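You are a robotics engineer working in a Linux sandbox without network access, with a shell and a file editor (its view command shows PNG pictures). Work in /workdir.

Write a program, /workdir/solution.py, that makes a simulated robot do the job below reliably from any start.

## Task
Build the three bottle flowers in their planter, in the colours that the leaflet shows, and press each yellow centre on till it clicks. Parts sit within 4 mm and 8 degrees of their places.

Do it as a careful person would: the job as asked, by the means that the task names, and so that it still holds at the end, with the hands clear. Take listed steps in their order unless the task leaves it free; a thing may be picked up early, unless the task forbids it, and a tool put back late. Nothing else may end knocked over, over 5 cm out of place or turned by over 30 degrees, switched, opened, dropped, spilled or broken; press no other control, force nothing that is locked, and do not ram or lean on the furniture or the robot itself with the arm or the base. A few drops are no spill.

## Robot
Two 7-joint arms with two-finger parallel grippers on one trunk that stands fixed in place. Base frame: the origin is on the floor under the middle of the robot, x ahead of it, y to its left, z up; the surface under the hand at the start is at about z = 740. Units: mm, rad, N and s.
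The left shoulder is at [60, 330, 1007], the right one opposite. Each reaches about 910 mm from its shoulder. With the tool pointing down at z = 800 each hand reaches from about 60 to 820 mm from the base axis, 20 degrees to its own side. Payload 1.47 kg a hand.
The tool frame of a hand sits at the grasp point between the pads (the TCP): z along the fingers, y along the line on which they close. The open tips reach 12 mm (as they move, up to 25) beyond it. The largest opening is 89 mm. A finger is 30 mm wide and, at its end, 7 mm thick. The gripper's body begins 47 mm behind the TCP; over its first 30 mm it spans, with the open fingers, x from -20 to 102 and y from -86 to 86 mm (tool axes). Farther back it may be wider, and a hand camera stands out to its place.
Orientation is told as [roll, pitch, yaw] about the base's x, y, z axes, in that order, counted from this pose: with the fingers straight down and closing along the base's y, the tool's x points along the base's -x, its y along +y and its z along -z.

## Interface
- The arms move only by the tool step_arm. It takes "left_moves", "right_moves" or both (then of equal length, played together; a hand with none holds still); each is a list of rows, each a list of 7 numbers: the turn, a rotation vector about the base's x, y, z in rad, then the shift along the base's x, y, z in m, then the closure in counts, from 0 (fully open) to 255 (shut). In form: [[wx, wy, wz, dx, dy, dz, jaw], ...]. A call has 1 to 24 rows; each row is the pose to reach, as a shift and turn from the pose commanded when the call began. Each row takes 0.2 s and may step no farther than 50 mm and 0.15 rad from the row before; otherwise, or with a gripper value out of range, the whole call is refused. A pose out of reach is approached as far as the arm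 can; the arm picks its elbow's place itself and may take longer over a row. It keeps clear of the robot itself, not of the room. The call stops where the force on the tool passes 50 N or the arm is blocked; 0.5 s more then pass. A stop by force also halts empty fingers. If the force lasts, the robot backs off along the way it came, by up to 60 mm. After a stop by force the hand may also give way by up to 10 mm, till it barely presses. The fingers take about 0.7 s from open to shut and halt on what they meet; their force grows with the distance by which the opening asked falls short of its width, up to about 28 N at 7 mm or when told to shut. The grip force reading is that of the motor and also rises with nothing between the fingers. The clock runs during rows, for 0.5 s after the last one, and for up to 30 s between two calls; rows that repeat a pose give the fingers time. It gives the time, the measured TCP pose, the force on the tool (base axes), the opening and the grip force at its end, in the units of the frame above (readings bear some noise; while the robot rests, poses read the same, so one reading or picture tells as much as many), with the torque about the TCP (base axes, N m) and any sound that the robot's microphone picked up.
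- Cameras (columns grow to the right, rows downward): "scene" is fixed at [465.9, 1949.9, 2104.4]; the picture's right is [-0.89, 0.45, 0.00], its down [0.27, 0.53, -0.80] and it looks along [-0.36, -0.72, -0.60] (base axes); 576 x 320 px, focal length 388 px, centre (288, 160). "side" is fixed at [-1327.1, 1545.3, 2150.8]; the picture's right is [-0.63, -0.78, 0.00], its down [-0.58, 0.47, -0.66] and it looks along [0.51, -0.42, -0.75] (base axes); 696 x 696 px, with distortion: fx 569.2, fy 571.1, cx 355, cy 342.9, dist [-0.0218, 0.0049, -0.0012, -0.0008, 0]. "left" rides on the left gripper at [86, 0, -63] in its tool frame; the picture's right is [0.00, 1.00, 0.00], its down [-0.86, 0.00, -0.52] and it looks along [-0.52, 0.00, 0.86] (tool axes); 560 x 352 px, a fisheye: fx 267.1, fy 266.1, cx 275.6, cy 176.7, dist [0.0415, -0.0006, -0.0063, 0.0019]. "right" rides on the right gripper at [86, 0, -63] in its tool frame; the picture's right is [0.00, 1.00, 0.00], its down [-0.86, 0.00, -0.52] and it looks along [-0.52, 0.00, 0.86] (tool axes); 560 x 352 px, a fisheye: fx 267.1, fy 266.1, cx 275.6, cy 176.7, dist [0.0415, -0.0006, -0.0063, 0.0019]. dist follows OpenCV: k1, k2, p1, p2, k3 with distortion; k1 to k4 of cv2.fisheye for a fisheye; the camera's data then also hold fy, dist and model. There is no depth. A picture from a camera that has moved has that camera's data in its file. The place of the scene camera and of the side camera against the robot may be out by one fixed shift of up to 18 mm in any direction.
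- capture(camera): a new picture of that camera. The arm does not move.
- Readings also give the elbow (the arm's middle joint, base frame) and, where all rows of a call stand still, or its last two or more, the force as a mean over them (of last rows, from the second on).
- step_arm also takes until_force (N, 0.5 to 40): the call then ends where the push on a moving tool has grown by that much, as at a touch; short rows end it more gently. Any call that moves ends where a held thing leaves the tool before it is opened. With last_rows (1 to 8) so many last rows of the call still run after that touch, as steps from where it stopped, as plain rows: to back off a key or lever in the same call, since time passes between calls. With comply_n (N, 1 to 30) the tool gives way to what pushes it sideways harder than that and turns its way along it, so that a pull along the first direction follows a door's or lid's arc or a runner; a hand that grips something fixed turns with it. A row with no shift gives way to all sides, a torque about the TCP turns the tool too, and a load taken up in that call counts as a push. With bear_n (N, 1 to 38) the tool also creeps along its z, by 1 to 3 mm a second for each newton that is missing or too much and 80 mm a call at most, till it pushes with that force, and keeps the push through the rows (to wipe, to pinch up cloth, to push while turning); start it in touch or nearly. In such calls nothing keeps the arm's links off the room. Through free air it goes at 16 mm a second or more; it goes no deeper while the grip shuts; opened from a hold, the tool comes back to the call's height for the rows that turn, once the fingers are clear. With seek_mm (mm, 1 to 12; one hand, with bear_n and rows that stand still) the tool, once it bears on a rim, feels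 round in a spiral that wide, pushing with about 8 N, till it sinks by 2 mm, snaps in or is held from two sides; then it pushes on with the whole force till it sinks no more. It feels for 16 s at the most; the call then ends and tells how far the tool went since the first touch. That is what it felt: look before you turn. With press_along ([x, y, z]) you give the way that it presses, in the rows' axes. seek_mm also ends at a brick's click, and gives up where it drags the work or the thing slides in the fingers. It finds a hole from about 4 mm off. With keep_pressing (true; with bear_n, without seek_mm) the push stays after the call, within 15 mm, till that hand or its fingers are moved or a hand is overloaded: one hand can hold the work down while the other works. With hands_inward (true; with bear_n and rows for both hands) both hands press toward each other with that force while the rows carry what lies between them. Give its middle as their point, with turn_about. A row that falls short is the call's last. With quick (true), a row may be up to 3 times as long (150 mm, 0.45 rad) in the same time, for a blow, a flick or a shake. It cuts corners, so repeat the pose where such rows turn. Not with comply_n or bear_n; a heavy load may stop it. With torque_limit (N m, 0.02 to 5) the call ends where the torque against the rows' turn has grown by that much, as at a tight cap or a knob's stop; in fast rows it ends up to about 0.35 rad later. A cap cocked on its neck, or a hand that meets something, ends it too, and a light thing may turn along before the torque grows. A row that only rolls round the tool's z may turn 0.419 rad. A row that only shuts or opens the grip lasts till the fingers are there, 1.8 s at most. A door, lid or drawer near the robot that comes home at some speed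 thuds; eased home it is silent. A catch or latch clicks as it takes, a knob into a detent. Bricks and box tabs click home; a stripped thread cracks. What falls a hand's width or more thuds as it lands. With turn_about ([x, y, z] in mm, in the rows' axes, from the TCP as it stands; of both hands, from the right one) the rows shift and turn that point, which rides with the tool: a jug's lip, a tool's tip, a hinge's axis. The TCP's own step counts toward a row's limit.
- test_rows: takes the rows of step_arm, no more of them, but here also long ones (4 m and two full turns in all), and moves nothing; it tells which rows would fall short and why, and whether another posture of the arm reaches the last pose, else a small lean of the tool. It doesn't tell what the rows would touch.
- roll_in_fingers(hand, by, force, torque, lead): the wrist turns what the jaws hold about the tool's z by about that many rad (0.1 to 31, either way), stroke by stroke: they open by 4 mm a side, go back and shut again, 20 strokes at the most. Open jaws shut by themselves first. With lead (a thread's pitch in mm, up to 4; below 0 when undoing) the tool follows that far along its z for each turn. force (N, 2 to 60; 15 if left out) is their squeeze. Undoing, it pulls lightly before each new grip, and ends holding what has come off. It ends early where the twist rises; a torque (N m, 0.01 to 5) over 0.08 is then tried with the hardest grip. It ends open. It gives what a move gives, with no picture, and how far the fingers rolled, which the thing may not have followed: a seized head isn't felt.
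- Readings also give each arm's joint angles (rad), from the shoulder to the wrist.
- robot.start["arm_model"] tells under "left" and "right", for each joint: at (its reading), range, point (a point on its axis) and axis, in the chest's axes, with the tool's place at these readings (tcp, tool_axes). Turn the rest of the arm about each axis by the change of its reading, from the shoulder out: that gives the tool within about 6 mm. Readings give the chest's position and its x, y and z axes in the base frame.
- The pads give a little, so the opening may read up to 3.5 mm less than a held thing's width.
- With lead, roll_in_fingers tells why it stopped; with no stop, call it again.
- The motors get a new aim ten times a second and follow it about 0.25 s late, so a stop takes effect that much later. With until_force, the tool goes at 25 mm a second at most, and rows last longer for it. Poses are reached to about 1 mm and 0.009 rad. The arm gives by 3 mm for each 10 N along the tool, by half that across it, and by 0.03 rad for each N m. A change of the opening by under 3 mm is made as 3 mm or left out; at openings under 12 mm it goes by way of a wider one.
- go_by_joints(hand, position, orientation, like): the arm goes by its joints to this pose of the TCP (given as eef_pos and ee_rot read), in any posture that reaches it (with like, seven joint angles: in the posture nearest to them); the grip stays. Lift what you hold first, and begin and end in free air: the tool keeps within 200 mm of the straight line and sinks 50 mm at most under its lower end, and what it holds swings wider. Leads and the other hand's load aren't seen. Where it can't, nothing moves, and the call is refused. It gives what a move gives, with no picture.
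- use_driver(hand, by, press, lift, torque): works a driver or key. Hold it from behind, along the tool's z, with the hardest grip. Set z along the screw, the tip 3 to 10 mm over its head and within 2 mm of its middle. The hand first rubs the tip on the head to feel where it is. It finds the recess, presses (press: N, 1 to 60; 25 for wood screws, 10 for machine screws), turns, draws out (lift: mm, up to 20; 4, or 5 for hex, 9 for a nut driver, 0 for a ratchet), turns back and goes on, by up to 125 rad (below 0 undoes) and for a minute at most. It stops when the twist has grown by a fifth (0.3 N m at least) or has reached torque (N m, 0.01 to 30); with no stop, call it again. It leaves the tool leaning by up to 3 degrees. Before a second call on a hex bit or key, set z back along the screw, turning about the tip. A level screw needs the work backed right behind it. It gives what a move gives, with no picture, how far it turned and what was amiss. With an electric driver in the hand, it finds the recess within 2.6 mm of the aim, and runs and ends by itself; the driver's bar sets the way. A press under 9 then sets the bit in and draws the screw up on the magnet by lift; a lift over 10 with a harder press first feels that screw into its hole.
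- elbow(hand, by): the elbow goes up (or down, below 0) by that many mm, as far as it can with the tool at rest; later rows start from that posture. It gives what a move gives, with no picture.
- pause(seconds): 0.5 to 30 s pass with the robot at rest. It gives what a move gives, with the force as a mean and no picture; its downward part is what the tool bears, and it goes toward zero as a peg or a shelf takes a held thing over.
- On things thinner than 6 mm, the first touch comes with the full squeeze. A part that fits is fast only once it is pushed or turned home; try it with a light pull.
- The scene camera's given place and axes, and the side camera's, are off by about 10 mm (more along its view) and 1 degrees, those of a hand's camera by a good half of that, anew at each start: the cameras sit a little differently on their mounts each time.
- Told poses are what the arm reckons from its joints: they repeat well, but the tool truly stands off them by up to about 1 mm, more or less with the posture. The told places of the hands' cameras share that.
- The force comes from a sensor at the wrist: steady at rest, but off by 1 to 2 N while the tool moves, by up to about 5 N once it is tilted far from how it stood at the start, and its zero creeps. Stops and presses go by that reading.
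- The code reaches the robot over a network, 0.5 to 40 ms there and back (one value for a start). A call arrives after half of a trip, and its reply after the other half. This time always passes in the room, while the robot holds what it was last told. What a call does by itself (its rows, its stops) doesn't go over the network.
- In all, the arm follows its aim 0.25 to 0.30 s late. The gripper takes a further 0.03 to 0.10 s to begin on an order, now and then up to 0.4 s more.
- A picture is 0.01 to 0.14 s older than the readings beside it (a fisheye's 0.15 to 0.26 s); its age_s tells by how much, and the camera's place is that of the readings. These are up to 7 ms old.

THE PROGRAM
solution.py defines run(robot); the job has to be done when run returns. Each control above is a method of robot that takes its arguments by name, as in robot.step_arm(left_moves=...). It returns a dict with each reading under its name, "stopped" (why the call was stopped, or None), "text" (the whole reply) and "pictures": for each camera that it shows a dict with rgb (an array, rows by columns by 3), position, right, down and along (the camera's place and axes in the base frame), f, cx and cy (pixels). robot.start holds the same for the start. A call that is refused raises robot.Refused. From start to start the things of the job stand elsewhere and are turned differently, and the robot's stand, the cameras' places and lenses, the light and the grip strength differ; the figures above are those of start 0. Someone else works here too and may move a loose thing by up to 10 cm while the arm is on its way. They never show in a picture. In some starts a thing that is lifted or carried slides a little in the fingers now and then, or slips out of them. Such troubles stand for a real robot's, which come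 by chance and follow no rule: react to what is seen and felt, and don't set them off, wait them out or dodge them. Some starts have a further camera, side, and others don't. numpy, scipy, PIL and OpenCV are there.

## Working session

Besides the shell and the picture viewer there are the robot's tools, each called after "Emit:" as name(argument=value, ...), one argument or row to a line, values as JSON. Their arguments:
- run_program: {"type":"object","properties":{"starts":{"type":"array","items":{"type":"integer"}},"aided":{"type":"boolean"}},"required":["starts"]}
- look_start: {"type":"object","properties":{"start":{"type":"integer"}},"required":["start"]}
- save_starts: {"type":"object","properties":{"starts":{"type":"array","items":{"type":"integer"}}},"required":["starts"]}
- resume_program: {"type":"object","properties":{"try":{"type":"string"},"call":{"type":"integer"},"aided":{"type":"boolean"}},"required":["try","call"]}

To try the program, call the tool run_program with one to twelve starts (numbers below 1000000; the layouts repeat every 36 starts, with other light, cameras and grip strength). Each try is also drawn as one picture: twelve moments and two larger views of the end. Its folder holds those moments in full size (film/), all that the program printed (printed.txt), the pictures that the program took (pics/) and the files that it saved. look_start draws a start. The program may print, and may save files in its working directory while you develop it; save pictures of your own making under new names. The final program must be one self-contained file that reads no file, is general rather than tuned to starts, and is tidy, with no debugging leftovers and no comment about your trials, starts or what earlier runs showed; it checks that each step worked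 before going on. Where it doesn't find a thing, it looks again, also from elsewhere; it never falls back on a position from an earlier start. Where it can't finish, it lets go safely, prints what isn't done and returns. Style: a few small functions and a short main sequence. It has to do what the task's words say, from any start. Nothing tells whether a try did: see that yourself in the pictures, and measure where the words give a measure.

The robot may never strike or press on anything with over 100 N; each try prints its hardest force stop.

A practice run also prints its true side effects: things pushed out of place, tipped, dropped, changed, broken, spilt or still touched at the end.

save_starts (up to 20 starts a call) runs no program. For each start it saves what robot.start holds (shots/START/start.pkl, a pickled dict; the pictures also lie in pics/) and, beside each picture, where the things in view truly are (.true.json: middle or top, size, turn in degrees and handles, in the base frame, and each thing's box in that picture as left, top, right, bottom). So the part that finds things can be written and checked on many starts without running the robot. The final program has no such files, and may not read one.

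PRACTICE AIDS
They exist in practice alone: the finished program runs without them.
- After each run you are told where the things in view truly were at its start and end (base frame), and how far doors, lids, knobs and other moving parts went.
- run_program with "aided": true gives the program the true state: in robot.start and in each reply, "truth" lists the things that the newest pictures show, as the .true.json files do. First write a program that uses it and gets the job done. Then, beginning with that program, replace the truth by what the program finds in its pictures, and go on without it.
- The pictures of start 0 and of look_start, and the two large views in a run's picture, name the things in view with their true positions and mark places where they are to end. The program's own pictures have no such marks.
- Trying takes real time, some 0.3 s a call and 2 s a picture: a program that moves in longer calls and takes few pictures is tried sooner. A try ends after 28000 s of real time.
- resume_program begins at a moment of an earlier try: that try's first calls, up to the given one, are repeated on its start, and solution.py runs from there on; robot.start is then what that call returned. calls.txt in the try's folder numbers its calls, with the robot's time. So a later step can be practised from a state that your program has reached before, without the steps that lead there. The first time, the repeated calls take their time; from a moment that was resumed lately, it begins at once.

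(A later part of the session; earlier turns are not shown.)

View /workdir/v/a.png

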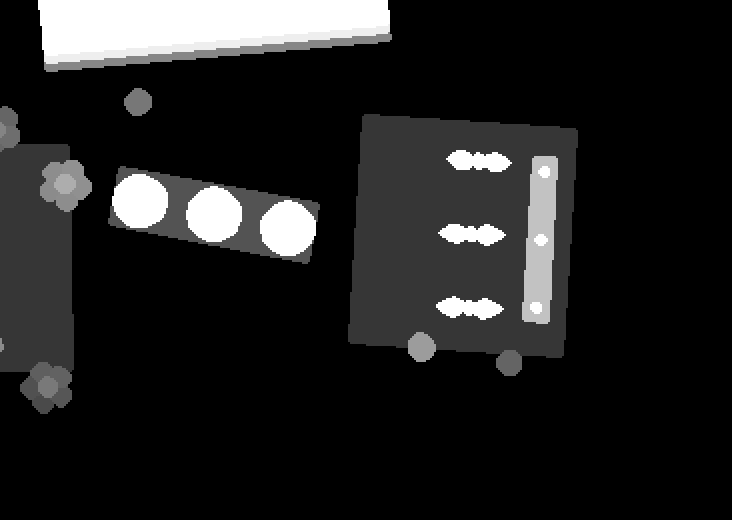

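```bash
cd /workdir && cat mk.sh && wc -l src/* && cat src/10_geom.py src/20_shapes.py
```

```text
#!/bin/bash
# mk.sh [extra files]: builds solution.py
cd /workdir; python3 - "$@" <<'P'
import glob,sys
t=[open(f).read().strip('\n') for f in sorted(glob.glob('src/[0-8]*.py'))+sys.argv[1:]]
open('solution.py','w').write('\n\n\n'.join(t)+'\n')
P
python3 -m py_compile solution.py && wc -l solution.py
   66 src/10_geom.py
   99 src/20_shapes.py
  176 src/30_vision.py
   30 src/35_arm.py
  197 src/40_hand.py
  134 src/50_find.py
  117 src/60_plan.py
   85 src/65_table.py
  384 src/70_work.py
   13 src/90_main.py
 1301 total
from copy import copy
from dataclasses import dataclass
from functools import lru_cache
from itertools import permutations

import cv2
import numpy as np
from scipy.optimize import least_squares
from scipy.spatial.transform import Rotation

# ---------------------------------------------------------------- frames (mm, rad)

TABLE = 740.0
UP = np.array([0.0, 0.0, 1.0])
TOOL_DOWN = np.diag([-1.0, 1.0, -1.0])


def turn(vector):
    return Rotation.from_rotvec(np.array(vector, float)).as_matrix()


def turn_vector(matrix):
    return Rotation.from_matrix(matrix).as_rotvec()


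def frame(position=(0, 0, 0), rotation=np.eye(3)):
    pose = np.eye(4)
    pose[:3, :3], pose[:3, 3] = rotation, position
    return pose


def upright(position, yaw=0.0):
    return frame(position, turn(UP * yaw))


def moved(pose, shift):
    return frame(shift) @ pose


def apply(pose, points):
    return np.asarray(points, float) @ pose[:3, :3].T + pose[:3, 3]


def inverse(pose):
    return np.linalg.inv(pose)


def unit(vector):
    return vector / (np.linalg.norm(vector, axis=-1, keepdims=True) + 1e-12)


def yaw_of(pose):
    return np.arctan2(pose[1, 0] - pose[0, 1], pose[0, 0] + pose[1, 1])


def tilt_of(pose):
    return np.arccos(np.clip(pose[2, 2], -1, 1))


def wrap(angle, period=2 * np.pi):
    return (angle + period / 2) % period - period / 2


def ramp(value, low, high):
    return np.clip((value - low) / (high - low), 0, 1)

# ---------------------------------------------------------------- the kit, as convex pieces by colour
# Each part's frame has its origin in the middle of its foot and z along its axis.

def disc(radius, height, x=0.0, corners=24):
    angles = np.arange(corners) * 2 * np.pi / corners
    return np.stack([x + radius * np.cos(angles), radius * np.sin(angles), np.full(corners, float(height))], 1)


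def rod(radius, low, high, x=0.0, corners=24):
    return np.vstack([disc(radius, low, x, corners), disc(radius, high, x, corners)])


def box(xs, ys, zs):
    return np.array([[x, y, z] for x in xs for y in ys for z in zs], float)


def pieces_of(shape, pose):
    return [apply(pose, piece) for pieces in shape.values() for piece in pieces]


def ring_pieces(petals, height, middle, length, width, rise):
    angles = np.linspace(-1.95, 1.95, 13)
    x = np.append(middle + length * np.cos(angles), [8, 8])
    y = np.append(width * np.sin(angles), [3.9, -3.9])
    petal = np.stack([x, y, np.polyval(rise[1:], x - 8) + rise[0] * y * y], 1)
    return [rod(9, 0, height)] + [petal @ turn(UP * k * 2 * np.pi / petals).T for k in range(petals)]


def leaf(root, tip, low, high):
    return np.array([[root + (tip - root) * t, side * width, low + (high - low) * t - 14 * t * (1 - t)]
                     for t, width in zip(np.linspace(0, 1, 6), (2.7, 7.3, 9.1, 8.2, 5.0, 0.2)) for side in (-1, 1)])


def finger_slab(half_width, tip, ys):
    angles = np.linspace(0, np.pi / 2, 4)
    edge = [(side * (half_width - 3 + 3 * np.cos(a)), tip - 3 + 3 * np.sin(a)) for side in (-1, 1) for a in angles]
    return np.array([[x, y, z] for x, z in edge + [(-half_width, -8), (half_width, -8)] for y in ys])


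POTS = [(94.0, 46.0), (0.0, 80.0), (-94.0, 60.0)]  # place along the planter and height, from the white dot's end
PLANTER = {"soil": [disc(25.3, height, x, 32) for x, height in POTS],
           "clay": [box((-124.5, 124.5), (-34.7, 34.7), (0, 15))]
           + [piece for x, height in POTS for piece in (rod(31, height - 10, height, x, 32), rod(27, 15, height - 10, x))]}
STEM = {"green": [rod(3.78, 0, 138.3, corners=16)], "yellow": [rod(3.78, 138.3, 154, corners=16)]}
STEM_TIP = {"yellow": STEM["yellow"]}
POT_TOP = {"soil": [disc(25.3, 0, corners=32)], "dark": [disc(4.2, 0)]}
SLEEVE = {"green": [rod(6.5, 0, 76, corners=16), leaf(6, 39.5, 8.8, 38.7), leaf(-6, -37.6, 22, 47.6)]}
CENTRE = {"yellow": [np.vstack([rod(13.25, 0, 12.5), disc(12.1, 14)])]}
LARGE_RING = ring_pieces(6, 19, 28.7, 12.3, 13.9, (0.0117, 0.0007, 0.38, -0.3))
SMALL_RING = ring_pieces(5, 18, 21.4, 8.5, 11.0, (0.0192, 0.0159, 0.18, 1.4))
OPEN_FINGERS = {"dark": [finger_slab(half_width, tip, side * np.array(ys)) for side in (-1, 1)
                         for half_width, tip, ys in ((14.7, 10.6, (44.45, 46.45)), (15, 12, (46.45, 51.8)))]}

SHEET = frame((0, 0, 4), turn([0, 0.524, 0]))  # the leaflet's frame lies in the middle of its foot, x toward its back
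LEAFLET = {"white": [apply(SHEET, box((0,), (-211, 211), (0, 301)))]}
EASEL = [box((x, x + 10), (-214, 214), (0, min(x + 16, 306 - x, 156) * 1.73)) for x in range(-3, 305, 10)]
RACK_BAR, PEG = box((-101, 101), (-13, 13), (0, 26)), rod(4, 0, 26)
PRINTED_RINGS = {"large ring": [(120, 58), (151.5, 72), (183, 71)],  # across and up the sheet, pot by pot
                 "small ring": [(120, 77), (151.5, 92), (183, 91)]}


@dataclass(eq=False)
class Kind:
    """A kind of part. Heights on a flower count from the top of its pot."""
    name: str
    colours: tuple
    pieces: object
    width: float    # between the fingers
    grip: float     # how far above its foot the fingers end
    draw: float     # how far it is lifted to come clear of what it stands in
    mouth: float    # height of its foot as it begins to slide on
    seat: float     # height of its foot at the end
    period: float   # the turn after which it looks the same; 0 if it is round
    yaw: float      # its turn against the planter in the leaflet

    def shape(self, colour):
        return self.pieces if isinstance(self.pieces, dict) else {colour: self.pieces}


KINDS = [Kind("stem", ("green",) * 3, STEM, 7.5, 106, 40, 0, -30, 0, 0),
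         Kind("sleeve", ("green",) * 3, SLEEVE, 13, 60, 35, 124, 0, 2 * np.pi, 0.44),
         Kind("large ring", ("red", "pink", "purple"), LARGE_RING, 18, 8.5, 30, 124, 76, np.pi / 3, 0),
         Kind("small ring", ("blue", "white", "orange"), SMALL_RING, 18, 9, 30, 124, 95, np.pi / 2.5, 0.52),
         Kind("centre", ("yellow",) * 3, CENTRE, 26.5, 2.5, 30, 124, 114, 0, 0)]
STEM_KIND, SLEEVE_KIND, CENTRE_KIND = KINDS[0], KINDS[1], KINDS[4]


class Part:
    def __init__(self, kind, colour):
        self.kind, self.colour, self.shape = kind, colour, kind.shape(colour)
        self.name = f"{colour} {kind.name}"
        self.corners = np.concatenate(pieces_of(self.shape, frame()))
        self.height = self.corners[:, 2].max()
        self.radius = np.hypot(*self.corners[:, :2].T).max()
        self.skin = np.vstack([self.corners[::3], (self.corners[::3] + self.corners[::3].mean(0)) / 2])
        self.pose, self.pot, self.sits, self.clicked = None, None, False, False

    def middle(self, pose=None):
        return apply(self.pose if pose is None else pose, UP * self.height / 2)
```

```bash
cd /workdir && cat src/30_vision.py src/35_arm.py src/40_hand.py
```

```text
# ---------------------------------------------------------------- pictures

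# Hue, half width of the hue band and least saturation, with the table top taken as grey.
HUES = {"blue": (217, 22, 0.25), "purple": (272, 22, 0.2), "pink": (338, 13, 0.2),
        "red": (2, 7, 0.42), "orange": (23, 7, 0.55), "yellow": (50, 11, 0.45),
        "green": (112, 45, 0.22), "clay": (14, 6.5, 0.4), "wood": (34, 8, 0.25)}


class View:
    """One fisheye picture with the pose of its camera."""

    def __init__(self, picture, pose, balance=np.ones(3), hidden=None):
        self.picture, self.pose, self.hidden = picture, pose, hidden
        self.rgb = picture["rgb"].astype(np.float32) * np.float32(balance)
        self.focal = np.array([picture["f"], picture["fy"]])
        self.middle = np.array([picture["cx"], picture["cy"]])
        self.maps = {}

    def stretch(self, angle):
        return np.polyval([*self.picture["dist"][::-1], 1.0], angle * angle)

    def local(self, points):
        return (np.asarray(points, float) - self.pose[:3, 3]) @ self.pose[:3, :3]

    def project(self, points):
        local = self.local(points)
        radius = np.hypot(local[..., 0], local[..., 1])[..., None] + 1e-9
        angle = np.minimum(np.arctan2(radius, local[..., 2:]), 1.5)
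        return self.middle + self.focal * local[..., :2] / radius * angle * self.stretch(angle)

    def rays(self, pixels):
        flat = (np.asarray(pixels, float) - self.middle) / self.focal
        angle = radius = np.linalg.norm(flat, axis=-1, keepdims=True) + 1e-9
        for _ in range(5):
            angle = radius / self.stretch(angle)
        return np.concatenate([flat / radius * np.sin(angle), np.cos(angle)], -1) @ self.pose[:3, :3].T

    def at_height(self, pixels, height):
        rays = self.rays(pixels)
        return self.pose[:3, 3] + rays * (height - self.pose[2, 3]) / np.minimum(rays[..., 2:], -1e-3)

    def sees(self, pixels):
        """Which of these pixels lie within the picture and beside the fingers."""
        rows, columns = self.rgb.shape[:2]
        x, y = np.moveaxis(np.round(pixels).astype(int), -1, 0)
        inside = (x > 3) & (x < columns - 4) & (y > 3) & (y < rows - 4)
        inside &= np.linalg.norm((pixels - self.middle) / self.focal, axis=-1) < 1.08
        if self.hidden is not None:
            inside &= ~self.hidden[y.clip(0, rows - 1), x.clip(0, columns - 1)]
        return inside

    def in_frame(self, pose):
        """The same picture for work in another frame."""
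        view = copy(self)
        view.pose = inverse(pose) @ self.pose
        return view

    def without(self, pieces):
        """The same picture with what these pieces cover left out."""
        view = copy(self)
        view.hidden = self.hidden | (cv2.dilate(silhouette(self, pieces), np.ones((3, 3), np.uint8)) > 0)
        return view

    def likeness(self, colour):
        """For each pixel, from 0 to 1, how much it has this colour."""
        if colour not in self.maps:
            if "hsv" not in self.maps:
                self.maps["hsv"] = cv2.cvtColor(cv2.GaussianBlur(self.rgb, (0, 0), 0.8), cv2.COLOR_RGB2HSV)
            self.maps[colour] = np.float32(colour_score(colour, *cv2.split(self.maps["hsv"])))
        return self.maps[colour]


def colour_score(colour, hue, saturation, value):
    if colour == "dark":
        return ramp(value, 95, 45)
    if colour == "soil":
        return ramp(abs(wrap(hue - 26, 360)), 13, 7) * ramp(saturation, 0.54, 0.42) \
            * ramp(saturation, 0.1, 0.2) * ramp(value, 175, 140)
    if colour == "white":
        warm = ramp(saturation * np.cos(np.radians(hue - 38)), 0.02, 0.06) * ramp(abs(wrap(hue - 40, 360)), 45, 25)
        return ramp(saturation, 0.3, 0.2) * np.maximum(warm * ramp(value, 70, 110), ramp(value, 185, 225))
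    middle, width, least = HUES[colour]
    return ramp(abs(wrap(hue - middle, 360)), 1.25 * width, 0.75 * width) \
        * ramp(saturation, least - 0.08, least + 0.08) * ramp(value, 15, 30)


def outline(view, piece, spacing=2.5):
    """Points along the silhouette of a convex piece, with their pixels and outward normals."""
    local = view.local(piece)
    if local[:, 2].min() < 15:
        return np.zeros((0, 3)), np.zeros((0, 2)), np.zeros((0, 2))
    hull = cv2.convexHull(np.float32(local[:, :2] / local[:, 2:]), returnPoints=False)[:, 0]
    corners = piece[np.append(hull, hull[0])]
    run = np.append(0, np.cumsum(np.linalg.norm(np.diff(view.project(corners), axis=0), axis=1) + 1e-6))
    marks = np.linspace(0, run[-1] - 0.2, max(8, int(run[-1] / spacing)), endpoint=False)
    points, ahead = (np.stack([np.interp(marks + gap, run, c) for c in corners.T], 1) for gap in (0, 0.2))
    pixels = view.project(points)
    return points, pixels, unit(view.project(ahead) - pixels)[:, ::-1] * (1, -1)


def silhouette(view, pieces):
    mask = np.zeros(view.rgb.shape[:2], np.uint8)
    for piece in pieces:
        pixels = outline(view, piece)[1]
        if len(pixels):
            cv2.fillPoly(mask, [np.int32(np.round(pixels * 8))], 1, shift=3)
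    return mask


def sample(image, pixels):
    pixels = np.float32(pixels)
    return cv2.remap(image, pixels[..., 0], pixels[..., 1], cv2.INTER_LINEAR, borderMode=cv2.BORDER_REPLICATE)


def match_edges(view, pieces, colour, reach):
    """Pairs the visible silhouette of the pieces with edges of that colour up to `reach` pixels off."""
    points, pixels, normals = (np.concatenate(a) for a in zip(*(outline(view, p) for p in pieces)))
    keep = view.sees(pixels - 2 * normals) & view.sees(pixels + 2 * normals)
    if keep.any() and len(pieces) > 1:
        cover = np.float32(silhouette(view, pieces))
        keep &= sample(cover, pixels[:, None] + normals[:, None] * [[2.0], [3.5]]).max(1) < 0.4
    points, pixels, normals = points[keep], pixels[keep], normals[keep]
    if not len(points):
        return points, pixels, normals, np.zeros(0, bool)
    offsets = np.arange(-reach - 1.5, reach + 1.6, 0.5)
    profile = sample(view.likeness(colour), pixels[:, None] + normals[:, None] * offsets[:, None])
    drop = profile[:, :-6] - profile[:, 6:]
    best = np.argmax(drop * (1 - 0.4 * (offsets[3:-3] / reach) ** 2), axis=1)
    found = drop[np.arange(len(best)), best] > 0.3
    edges = pixels + normals * offsets[best + 3, None]
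    for _ in range(2):
        across = sample(view.rgb, edges[:, None] + normals[:, None] * np.linspace(-2, 2, 9)[:, None])
        step = across[:, :1] - across[:, -1:]
        share = np.clip(((across - across[:, -1:]) * step).sum(2) / ((step * step).sum(2) + 1), 0, 1)
        edges = edges + normals * np.clip((share.sum(1, keepdims=True) - 0.5) / 2 - 2, -0.8, 0.8)
    return points, edges, normals, found & view.sees(edges)


def fit(views, shape, pose, freedom, reaches=(8, 5, 3, 2)):
    """Moves a shape ({colour: convex pieces}) onto its edges in the views.

    `freedom` is the expected error of `pose`: three shifts and three turns along the base's axes.
    Returns the pose and the share of the visible silhouette that lies on an edge.
    """
    pivot = apply(pose, np.concatenate(sum(shape.values(), [])).mean(0))
    freedom, change, share = np.array(freedom, float), np.zeros(6), 0.0

    def placed(change):
        shift, spin = np.split(change * freedom, 2)
        return frame(pivot + shift, turn(spin)) @ frame(-pivot) @ pose

    def gaps(change):
        now = placed(change)
        return np.concatenate([((view.project(apply(now, points)) - edges) * normals).sum(1)
                               for view, points, edges, normals in pairs])

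    for reach in reaches:
        now, pairs, visible = placed(change), [], 0
        for view in views:
            for colour, pieces in shape.items():
                points, edges, normals, found = match_edges(view, [apply(now, p) for p in pieces], colour, reach)
                pairs.append((view, apply(inverse(now), points[found]), edges[found], normals[found]))
                visible += len(found)
        if sum(len(pair[1]) for pair in pairs) < 8:
            return now, 0.0
        for _ in range(3):
            gap = gaps(change)
            slope = np.stack([(gaps(change + step) - gap) * 1e3 for step in np.eye(6) * 1e-3], 1)
            weight = 0.5 / (1 + (gap / (0.25 * reach)) ** 2)
            change -= np.linalg.solve(slope.T * weight @ slope + np.eye(6), slope.T @ (weight * gap) + change)
        share = np.sum(np.exp(-0.7 * gaps(change) ** 2)) / visible
    return placed(change), share


def agreement(views, shape, pose):
    return fit(views, shape, pose, np.zeros(6), (2,))[1]
# ---------------------------------------------------------------- the arm, with its elbow up

UPPER_ARM, FOREARM, FARTHEST = 297.7, 351.2, 640.0


def dot(first, second):
    return (first * second).sum(-1, keepdims=True)


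def posture(shoulder, poses):
    """The seven joint angles for tool poses (any leading shape), with the places of the wrist and the elbow."""
    tool_x, tool_z = poses[..., :3, 0], poses[..., :3, 2]
    flange = poses[..., :3, 3] - 247 * tool_z
    offset = unit((flange - shoulder) * (1, 1, 0))
    for _ in range(6):
        wrist = flange - 76 * offset
        ahead = unit(wrist - shoulder)
        above = unit(UP - ahead * ahead[..., 2:])
        span = np.linalg.norm(wrist - shoulder, axis=-1, keepdims=True)
        rise, fall = (np.arccos(np.clip((a * a + span * span - b * b) / (2 * a * span), -1, 1))
                      for a, b in ((UPPER_ARM, FOREARM), (FOREARM, UPPER_ARM)))
        forearm = ahead * np.cos(fall + 0.222) - above * np.sin(fall + 0.222)
        offset = unit(offset + unit(forearm - tool_z * dot(forearm, tool_z)))
    sideways, sign = np.cross(above, ahead), np.sign(shoulder[1])
    angles = [-sign * np.arctan2(ahead[..., 1:2], ahead[..., :1]), np.arccos(ahead[..., 2:]) - rise - 0.177, 0 * span,
              rise + fall + 0.4, -sign * np.arctan2(dot(tool_z, sideways), dot(tool_z, np.cross(sideways, forearm))),
              np.arccos(dot(forearm, tool_z)),
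              sign * np.arctan2(dot(np.cross(tool_x, offset), tool_z), dot(offset, tool_x))]
    elbow = shoulder + UPPER_ARM * (ahead * np.cos(rise) + above * np.sin(rise))
    return np.concatenate(angles, -1), wrist, elbow
# ---------------------------------------------------------------- a hand with its camera

FULL_OPENING = 88.9
CAMERA = frame((86, 0, -63), turn([0, -0.5438, 0]) @ turn(UP * np.pi / 2))


def tool_pose(position, heading=0.0, lean=0.6):
    """The fingers lean from straight down toward the heading, with the camera on that side."""
    return frame(position, turn(UP * heading) @ turn([0, -lean, 0]) @ turn(UP * np.pi) @ TOOL_DOWN)


def heading_of(pose):
    return yaw_of(pose[:3, :3] @ tool_pose((0, 0, 0), 0, 0)[:3, :3].T)


def finger_advance(opening):
    """How much farther the tips reach than when they are fully open."""
    return np.interp(opening, (0, 15, 33, 60, 75, FULL_OPENING), (13, 13, 12, 8, 4.5, 0))


def finger_pieces(opening):
    """A generous cover of both fingers and their links, in the tool's frame."""
    y, z = opening / 2, finger_advance(opening)
    return [piece * (1, side, 1) for side in (-1, 1) for piece in (
        box((-15.5, 15.5), (y - 0.3, y + 7.8), (z - 30, z + 12.5)),
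        box((-12, 12), (y, y + 14), (z - 32, z - 1)),
        np.vstack([box((-18, 18), (y, y + 17), (z - 25, z - 45)), box((-12, 12), (y + 50,), (z - 55,))]))]


class Hand:
    def __init__(self, robot, side):
        self.robot, self.side = robot, side
        self.sign = 1 if side == "left" else -1
        self.shoulder = np.array([60.0, 330.0 * self.sign, 1007.0])
        self.camera, self.balance, self.bias, self.jaw = CAMERA, np.ones(3), np.zeros(3), 0
        self.read(robot.start)

    def read(self, reply):
        self.reply = reply
        self.pose = frame(reply[self.side + "_eef_pos"] + self.bias,
                          Rotation.from_euler("xyz", reply[self.side + "_ee_rot"]).as_matrix() @ TOOL_DOWN)
        self.opening = reply[self.side + "_width"]
        self.force = np.array(reply[self.side + "_contact_force"], float)
        return reply

    def rows(self, poses, origin):
        return [[*turn_vector(pose[:3, :3] @ origin[:3, :3].T), *(pose - origin)[:3, 3] / 1000, self.jaw]
                for pose in poses]

    def play(self, rows, **options):
        return self.read(self.robot.step_arm(**{self.side + "_moves": np.array(rows, float).tolist()}, **options))

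    def bearing(self, pose):
        return np.arctan2(*(pose[:3, 3] - self.shoulder)[1::-1])

    def path(self, start, goal, pace):
        """Poses along a straight line that starts and ends gently and never winds the wrist round its back."""
        first, last = (self.bearing(pose) + wrap(heading_of(pose) - self.bearing(pose)) for pose in (start, goal))
        lean = turn(-UP * first) @ start[:3, :3]
        bend = turn_vector(turn(-UP * last) @ goal[:3, :3] @ lean.T)
        shift = (goal - start)[:3, 3]
        steps = max(np.linalg.norm(shift) / pace, np.hypot(last - first + bend[2], np.hypot(*bend[:2])) / 0.13)
        speeds = np.ones(int(steps) + 2)
        speeds[[0, -1]] = 0.5
        return [frame(start[:3, 3] + t * shift, turn(UP * (first + t * (last - first))) @ turn(t * bend) @ lean)
                for t in np.cumsum(speeds) / speeds.sum()]

    def go(self, *goals, pace=40.0):
        """Moves through free air by way of the goals. Tells whether the last one was reached."""
        origin, poses = self.pose, []
        for start, goal in zip((self.pose, *goals), goals):
            poses += self.path(start, goal, pace) if abs(goal - start).max() > 1e-3 else []
        poses += [goals[-1]] * 2
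        for first in range(0, len(poses), 22):
            batch = poses[first:first + 22]
            if self.play(self.rows(batch, origin))["stopped"] or not self.near(batch[-1], 6):
                self.rest()
                return False
            origin = batch[-1]
        return True

    def swing(self, pose):
        """Goes by the joints to a pose high above the work, which also puts the elbow up and unwinds the wrist."""
        self.read(self.robot.go_by_joints(
            hand=self.side, position=(pose[:3, 3] - self.bias).tolist(), like=posture(self.shoulder, pose)[0].tolist(),
            orientation=Rotation.from_matrix(pose[:3, :3] @ TOOL_DOWN).as_euler("xyz").tolist()))

    def near(self, pose, distance):
        return np.linalg.norm((pose - self.pose)[:3, 3]) < distance \
            and np.linalg.norm(turn_vector(pose[:3, :3] @ self.pose[:3, :3].T)) < distance / 100

    def slide(self, shift, step=6.0, **options):
        """A straight move from the pose last commanded, as is needed in touch with something."""
        count = int(np.clip(np.ceil(np.linalg.norm(shift) / step), 1, 22))
        rows = [[0, 0, 0, *np.multiply(shift, k / count / 1000), self.jaw] for k in range(1, count + 1)]
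        return self.play(rows + rows[-1:] * 2, **options)

    def feel(self, shift, force, step=5.0):
        """A straight move that ends at a touch. Tells whether it went all the way."""
        return not self.slide(shift, step, until_force=force)["stopped"]

    def rest(self):
        return self.read(self.robot.pause(seconds=0.5))

    def open(self, opening):
        self.jaw = float(np.interp(opening, (0, 32.8, 60.7, FULL_OPENING), (255, 160, 80, 0)))
        return self.slide((0, 0, 0))

    def view(self, picture, opening):
        view = View(picture, self.camera)
        hidden = cv2.dilate(silhouette(view, finger_pieces(opening)), np.ones((3, 3), np.uint8)) > 0
        return View(picture, told_tool(picture) @ self.camera, self.balance, hidden)

    def capture(self):
        """A picture; its pose is steadier than the tool's reading, which is brought in line with it."""
        picture = self.robot.capture(camera=self.side)["pictures"][self.side]
        self.pose = told_tool(picture)
        self.bias = self.pose[:3, 3] - self.reply[self.side + "_eef_pos"]
        return picture

    def look(self):
        return self.view(self.capture(), self.opening)

    def calibrate(self, place):
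        """Finds how the camera sits on its mount, and its colour cast, by turning it on the spot."""
        pictures = []
        for heading, lean in ((0, 0.5), (0.7, 0.5), (0, 0.1), (-0.7, 0.5)):
            pose = tool_pose((0, 0, 0), heading, lean)
            self.go(moved(pose, place - apply(pose, self.camera[:3, 3])))
            pictures.append(self.capture())
            if len(pictures) == 1:
                self.camera = seat_by_fingers(pictures[0], self.camera)
        self.camera = self.camera @ frame(rotation=turn(turn_by_features(pictures, self.camera)))
        still = np.median([picture["rgb"] for picture in pictures], axis=0)
        self.camera = seat_by_fingers(dict(pictures[0], rgb=still), self.camera)
        self.balance = table_balance([self.view(picture, self.opening) for picture in pictures])
        return pictures


def told_tool(picture):
    axes = np.array([picture["right"], picture["down"], picture["along"]]).T
    return frame(picture["position"], turn(turn_vector(axes))) @ inverse(CAMERA)


def seat_by_fingers(picture, camera):
    """Shifts the camera so that the open fingers lie where its picture shows them."""
    view = View(picture, camera)
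    starts = [frame(camera[:3, 2] * depth) for depth in (0, -8, 8, -16, 16)]
    fits = [fit([view], OPEN_FINGERS, start, (10, 10, 10, 0, 0, 0), (14, 8, 4, 2, 2)) for start in starts]
    return inverse(max(fits, key=lambda result: result[1])[0]) @ camera


def turn_by_features(pictures, camera):
    """The small turn of the camera with which pictures from one spot agree on where their features lie."""
    sift, spots, pairs = cv2.SIFT_create(contrastThreshold=0.015, enable_precise_upscale=True), [], []
    for picture in pictures:
        view = View(picture, camera)
        clear = 1 - cv2.dilate(silhouette(view, finger_pieces(FULL_OPENING)), np.ones((15, 15), np.uint8))
        points, marks = sift.detectAndCompute(cv2.cvtColor(picture["rgb"], cv2.COLOR_RGB2GRAY), clear)
        if len(points) > 10:
            rays = View(picture, np.eye(4)).rays([point.pt for point in points])
            spots.append((told_tool(picture) @ camera, rays, marks))
    for index, (pose, rays, marks) in enumerate(spots):
        for other, other_rays, other_marks in spots[:index]:
            good = [a for a, b in cv2.BFMatcher().knnMatch(marks, other_marks, k=2) if a.distance < 0.75 * b.distance]
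            pairs.append((pose, rays[[m.queryIdx for m in good]], other, other_rays[[m.trainIdx for m in good]]))

    def misses(spin):
        gaps = [spin * 0.1]
        for pose, rays, other, other_rays in pairs:
            rays = rays @ (pose[:3, :3] @ turn(spin)).T
            parallax = (pose - other)[:3, 3] * np.maximum(-rays[:, 2:], 0) / (pose[2, 3] - TABLE)
            gaps.append((unit(rays + parallax) - other_rays @ (other[:3, :3] @ turn(spin)).T).ravel())
        return np.concatenate(gaps)

    spin = np.zeros(3)
    for scale in (0.01, 0.003, 0.0015):
        spin = least_squares(misses, spin, loss="cauchy", f_scale=scale).x
    return spin


def table_balance(views):
    """Gains for red, green and blue that make the table top a middle grey."""
    pixels = np.mgrid[10:550:5, 10:340:5].reshape(2, -1).T
    colours = []
    for view in views:
        x, y, _ = view.at_height(pixels, TABLE).T
        near = view.sees(pixels) & (abs(x - view.pose[0, 3]) < 200) & (abs(y - view.pose[1, 3]) < 300)
        colours.append(view.picture["rgb"][pixels[near, 1], pixels[near, 0]] + 1.0)
    colours = np.concatenate(colours)
    tint = np.log(colours / colours.mean(1, keepdims=True))
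    middle = np.array([0.0, 0.0, 0.04])
    for spread in (0.15, 0.08, 0.05, 0.04):
        chosen = np.linalg.norm(tint - middle, axis=1) < spread
        middle = np.median(tint[chosen], axis=0)
    return 125 / np.median(colours[chosen].mean(1)) / np.exp(middle)
```

```bash
cd /workdir && cat src/50_find.py src/60_plan.py
```

```text
# ---------------------------------------------------------------- finding things

CELL = 2.5
GRID = np.stack(np.meshgrid(np.arange(150, 1050, CELL), np.arange(-760, 780, CELL), indexing="ij"), -1)


def plan_map(views, colour, height):
    """How far the views agree that each cell of the grid has this colour at this height."""
    total, count = np.zeros(GRID.shape[:2], np.float32), np.zeros(GRID.shape[:2], np.float32)
    for view in views:
        if height not in view.maps:
            view.maps[height] = np.float32(view.project(np.insert(GRID, 2, height, axis=2)))
        seen = view.sees(view.maps[height])
        total += sample(view.likeness(colour), view.maps[height]) * seen
        count += seen
    return total / (count + 0.3)


def spots(score, radius, count):
    """The places of the best round patches in a map."""
    inner, outer = (cv2.GaussianBlur(score, (0, 0), radius * k / CELL) for k in (0.5, 1.2))
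    score, size = inner - outer, 2 * int(radius / CELL) + 1
    rows, columns = np.nonzero((score == cv2.dilate(score, np.ones((size, size), np.uint8))) & (score > 0.04))
    return GRID[rows, columns][np.argsort(-score[rows, columns])[:count]]


def oblong(score, depth, length, yaws, allowed=True):
    """The pose on the table of the best oblong patch in a map; it is `length` long along its own y."""
    along = np.linspace(-0.45, 0.45, 8)
    score, best = cv2.GaussianBlur(score, (0, 0), 1.5), (-np.inf, None)
    for yaw in yaws:
        kernel = np.zeros((2 * int(length / 2 / CELL) + 15,) * 2, np.float32)
        for side in (-1, 1):
            for gap, weight in ((-6, 1), (6, -1)):
                marks = np.vstack([box((side * (depth / 2 + gap),), along * length, (0,)),
                                   box(along * depth, (side * (length / 2 + gap),), (0,))]) @ turn(UP * yaw).T
                np.add.at(kernel, tuple(np.int32(np.round(marks[:, :2] / CELL)).T + len(kernel) // 2), weight)
        match = cv2.filter2D(score, -1, kernel) * allowed
        if match.max() > best[0]:
            best = match.max(), upright([*GRID[np.unravel_index(match.argmax(), match.shape)], TABLE], yaw)
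    return best[1]


def best_views(views, point, count=4):
    seeing = [view for view in views if view.sees(view.project(point + box((-15, 15), (-15, 15), (0,)))).all()]
    return sorted(seeing, key=lambda view: np.linalg.norm(view.local(point)))[:count]


def settle(views, shape, starts, freedom, enough=0.8, reaches=(10, 6, 4, 2.5, 2)):
    """The best of the fits from these starts, the likeliest of which come first."""
    best = starts[0], 0.0
    for start in starts:
        result = fit(views, shape, start, freedom, reaches)
        if result[1] > best[1] + 0.02:
            best = result
        if best[1] > enough:
            break
    return best


def find_planter(views):
    guess = oblong(plan_map(views, "clay", TABLE + 13), 70, 250, np.arange(0, np.pi, 0.1))
    starts = [guess @ upright((0, 0, 0), yaw) for yaw in (-np.pi / 2, np.pi / 2)]
    return settle(best_views(views, guess[:3, 3], 6), PLANTER, starts, (15, 15, 2, 0, 0, 0.1), 1)


def find_leaflet(views, planter):
    behind = (GRID[..., 0] > planter[0, 3]) & (abs(GRID[..., 1] - planter[1, 3]) < 300)
    guess = oblong(plan_map(views, "white", TABLE + 3), 20, 420, np.arange(-0.6, 0.6, 0.04), behind)
    return fit(views, LEAFLET, guess @ frame((-10, 0, 0)), (15, 15, 0, 0, 0, 0.05), (10, 6, 4, 2))


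def read_leaflet(views, leaflet, kind):
    """The colours of a kind of ring, pot by pot, as they are printed."""
    def chroma(rgb):
        return np.array([rgb[0] - (rgb[1] + rgb[2]) / 2, 0.866 * (rgb[1] - rgb[2])])

    def tint(view, spot):
        patch, around = (sample(view.rgb, view.project(apply(leaflet @ SHEET, box(
            (0,), spot[0] + np.linspace(-wide, wide, 15), spot[1] + np.linspace(-high, high, 15))))[None])[0]
            for wide, high in ((9, 4), (25, 40)))
        return chroma(patch.mean(0) / np.percentile(around, 85, axis=0))

    def kinship(colours):
        hues = [np.exp(1j * np.radians(HUES[colour][0])) if colour in HUES else 0j for colour in colours]
        return sum(t @ (hue.real, hue.imag) / (np.linalg.norm(t) + 0.05) for t, hue in zip(tints, hues))

    tints = [sum(tint(view, spot) for view in best_views(views, apply(leaflet @ SHEET, (0, *spot)), 3))
             for spot in PRINTED_RINGS[kind.name]]
    return max(permutations(kind.colours), key=kinship)


def rest_poses(part, place, fallen=False):
    """Ways in which a part may rest with its middle over this place, the likeliest first."""
    period, tall = part.kind.period, part.height > 50
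    yaws = np.arange(0, period, 0.53 if tall else period / 2.9) if period else [0.0]
    ways = [turn(UP * yaw) for yaw in yaws]
    if not tall:
        tips = [turn(UP * way) @ turn([0.45, 0, 0]) @ turn(-UP * way) for way in np.arange(5) * np.pi / 2.5]
        ways += [tip @ way for tip in tips for way in ways]
        ways += [way @ turn([np.pi, 0, 0]) for way in ways if fallen]
    if fallen and (tall or not period):
        ways += [turn(UP * way) @ turn([np.pi / 2, 0, 0]) @ turn(UP * roll)
                 for way in np.arange(0, 2 * np.pi, 0.4) for roll in ((0, np.pi) if period else (0,))]
    lows = [((part.corners - UP * part.height / 2) @ way.T)[:, 2].min() for way in ways]
    return [frame(place - UP * low, way) @ frame(-UP * part.height / 2) for way, low in zip(ways, lows)]


def find_parts(views, part, count, heights, fallen=False):
    """Up to so many poses of parts like this one, the surest first; their colour shows at these heights."""
    score = np.min([plan_map(views, part.colour, height) for height in heights], axis=0)
    standing, found = part.height > 50 and not fallen, []
    for place in spots(score, 8 if part.height > 50 else part.radius, count + 4):
        starts = rest_poses(part, np.append(place, TABLE + 9 if standing else heights[0] - 8), fallen)
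        freedom = (8, 8, 5, 0.01, 0.01, 0.3) if standing else (8, 8, 5, 0.15, 0.15, 0.3)
        pose, share = settle(best_views(views, part.middle(starts[0]), 5), part.shape, starts, freedom)
        if share > 0.35 and all(np.linalg.norm((pose - other)[:2, 3]) > 20 for _, other in found):
            found.append((share, pose))
        if sum(share > 0.6 for share, _ in found) >= count:
            break
    return [pose for _, pose in sorted(found, key=lambda result: -result[0])[:count]]


def find_kit(views):
    """All the parts; those that the views don't show have no pose."""
    parts = []
    for kind in KINDS:
        heights = {STEM_KIND: (800, 840, 875), SLEEVE_KIND: (785, 815)}.get(kind, (753,))
        for colour in dict.fromkeys(kind.colours):
            alike = [Part(kind, colour) for _ in range(kind.colours.count(colour))]
            for part, pose in zip(alike, find_parts(views, alike[0], len(alike), heights)):
                part.pose = pose
            parts += alike
    return parts
# ---------------------------------------------------------------- room to move

BARRED = 100.0
MARGINS = ((1, BARRED), (2, 3.0), (4, 1.0), (8, 0.3))  # cells of room beside the hand, and the cost of lacking them


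def surface(xs, ys, zs, spacing):
    axes = [np.linspace(low, high, int(np.ceil((high - low) / spacing)) + 1) for low, high in (xs, ys, zs)]
    points = box(*axes)
    return points[((points == points.min(0)) | (points == points.max(0))).any(1)]


@lru_cache
def hand_points(opening):
    """Points on the outside of the gripper and its camera, in the tool's frame."""
    y, z = opening / 2, finger_advance(opening)
    finger = np.vstack([surface((-12, 12), (y, y + 7.3), (z - 30, z + 12), 6),
                        surface((-15, 15), (y, y + 7.3), (z - 30, z + 9), 6),
                        surface((-12, 12), (y + 7, y + 14), (z - 32, z - 1), 8),
                        surface((-20, 20), (y + 7, y + 26), (z - 45, z - 22), 9),
                        surface((-16, 16), (y + 26, y + 54), (-80, z - 38), 9)])
    return np.vstack([finger, finger * (1, -1, 1), surface((-29, 29), (-55, 55), (-95, -41), 10),
                      surface((-39, 39), (-55, 55), (-135, -95), 10), surface((-62, -39), (-24, 24), (-124, -72), 10),
                      surface((29, 114), (-27, 27), (-125, -74), 10), surface((70, 114), (-27, 27), (-74, -48), 10)])


def cells(points):
    index = np.int32((points[..., :2] - GRID[0, 0]) / CELL + 0.5)
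    return index[..., 0].clip(0, GRID.shape[0] - 1), index[..., 1].clip(0, GRID.shape[1] - 1)


def round_kernel(radius):
    return cv2.getStructuringElement(cv2.MORPH_ELLIPSE, (2 * radius + 1,) * 2)


def paint(heights, pieces):
    for piece in pieces:
        mask = np.zeros(heights.shape, np.uint8)
        cv2.fillConvexPoly(mask, cv2.convexHull(np.stack(cells(piece)[::-1], 1)), 1)
        np.maximum(heights, mask * np.float32(piece[:, 2].max()), out=heights)
    return heights


def strain(shoulder, poses):
    """The cost of tool poses to the arm: 0 if it is at ease, BARRED or more beyond its limits."""
    angles, wrist, _ = posture(shoulder, poses)
    span, aside = (np.linalg.norm((wrist - shoulder)[..., :axes], axis=-1) for axes in (3, 2))
    limits = ((span, 570, FARTHEST), (span, 270, 180), (aside, 200, 110), (angles[..., 5], 0.6, 0.22),
              (abs(angles[..., 4]), 1.1, 1.9), (abs(angles[..., 6]), 1.2, 2.7),
              (-np.sign(shoulder[1]) * poses[..., 1, 3], 150, 340))
    used = np.array([(value - easy) / (limit - easy) for value, easy, limit in limits]).clip(0)
    return (used ** 2 + BARRED * (used > 1)).sum(0)


class Room:
    """The heights of everything on the table, against which poses of a hand are weighed."""

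    def __init__(self, heights):
        self.levels = [cv2.dilate(heights, round_kernel(room)) for room, _ in MARGINS]

    def crowding(self, shoulder, poses, points):
        points = points @ np.swapaxes(poses[..., :3, :3], -1, -2) + poses[..., None, :3, 3]
        where = cells(points)
        cost = sum(price * (points[..., 2] < level[where]).any(-1) for level, (_, price) in zip(self.levels, MARGINS))
        _, wrist, elbow = posture(shoulder, poses)
        joints = [poses[..., :3, 3] - back * poses[..., :3, 2] for back in (160, 205, 247)]
        joints += [wrist + share * (elbow - wrist) for share in (0, 0.15, 0.3, 0.45, 0.6)]
        belly = np.stack(joints, -2)[..., None, :] + np.vstack([disc(40, -20, 0, 8), disc(22, -48, 0, 5)])
        gap = (belly[..., 2] - self.levels[-1][cells(belly)]).min((-1, -2), initial=np.inf)
        return cost + BARRED * (gap < 5) + ramp(gap, 35, 5)

    def cost(self, shoulder, poses, points, lifted=None):
        """The cost of tool poses, which are approached from the `lifted` ones."""
        cost = np.maximum(strain(shoulder, poses), strain(shoulder, poses if lifted is None else lifted))
        cost[cost < BARRED] += self.crowding(shoulder, poses[cost < BARRED], points)
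        return cost

    def route(self, hand, goal, points, gap):
        """Goals that lead up, across and down, no higher than it takes to pass `gap` over everything."""
        best = np.inf, None
        for height in np.arange(max(hand.pose[2, 3], goal[2, 3]), 1300, 25):
            goals = [within_reach(hand.shoulder, moved(end, UP * (height - end[2, 3]))) for end in (hand.pose, goal)]
            cost = height / 200
            for start, end, sink in zip((hand.pose, *goals), (*goals, goal), (0, gap, 0)):
                poses = np.array(hand.path(start, end, 30))
                cost += 3 * self.crowding(hand.shoulder, shifted(poses, -UP * sink), points).max()
                cost += strain(hand.shoulder, poses).max()
            best = min(best, (cost, goals + [goal]), key=lambda way: way[0])
            if best[0] < height / 200 + 0.6:
                break
        return best[1]


def within_reach(shoulder, pose):
    for _ in range(4):
        arm = posture(shoulder, pose)[1] - shoulder
        pose = moved(pose, -unit(arm * (1, 1, 0)) * max(0, np.linalg.norm(arm) - FARTHEST + 8))
    return pose


def grip_pose(kind, heading, lean):
    """The tool's pose in a part's frame, with the lower corner of the fingertips beside the part's axis."""
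    pose, tip = tool_pose((0, 0, 0), heading, lean), 12 + finger_advance(kind.width)
    pad = apply(pose, (-6 * np.clip(lean / 0.3, -1, 1), 0, tip - 6))
    corner = (tip - 3) * np.cos(lean) + 12 * abs(np.sin(lean)) + 3
    return moved(pose, (-pad[0], -pad[1], kind.grip + corner))


def way_out(poses):
    """The most upward direction in which open fingers come off a part."""
    return unit(UP - poses[..., :3, 1] * poses[..., 2:3, 1])


def shifted(poses, shifts):
    poses = np.array(poses)
    poses[..., :3, 3] += shifts
    return poses
```

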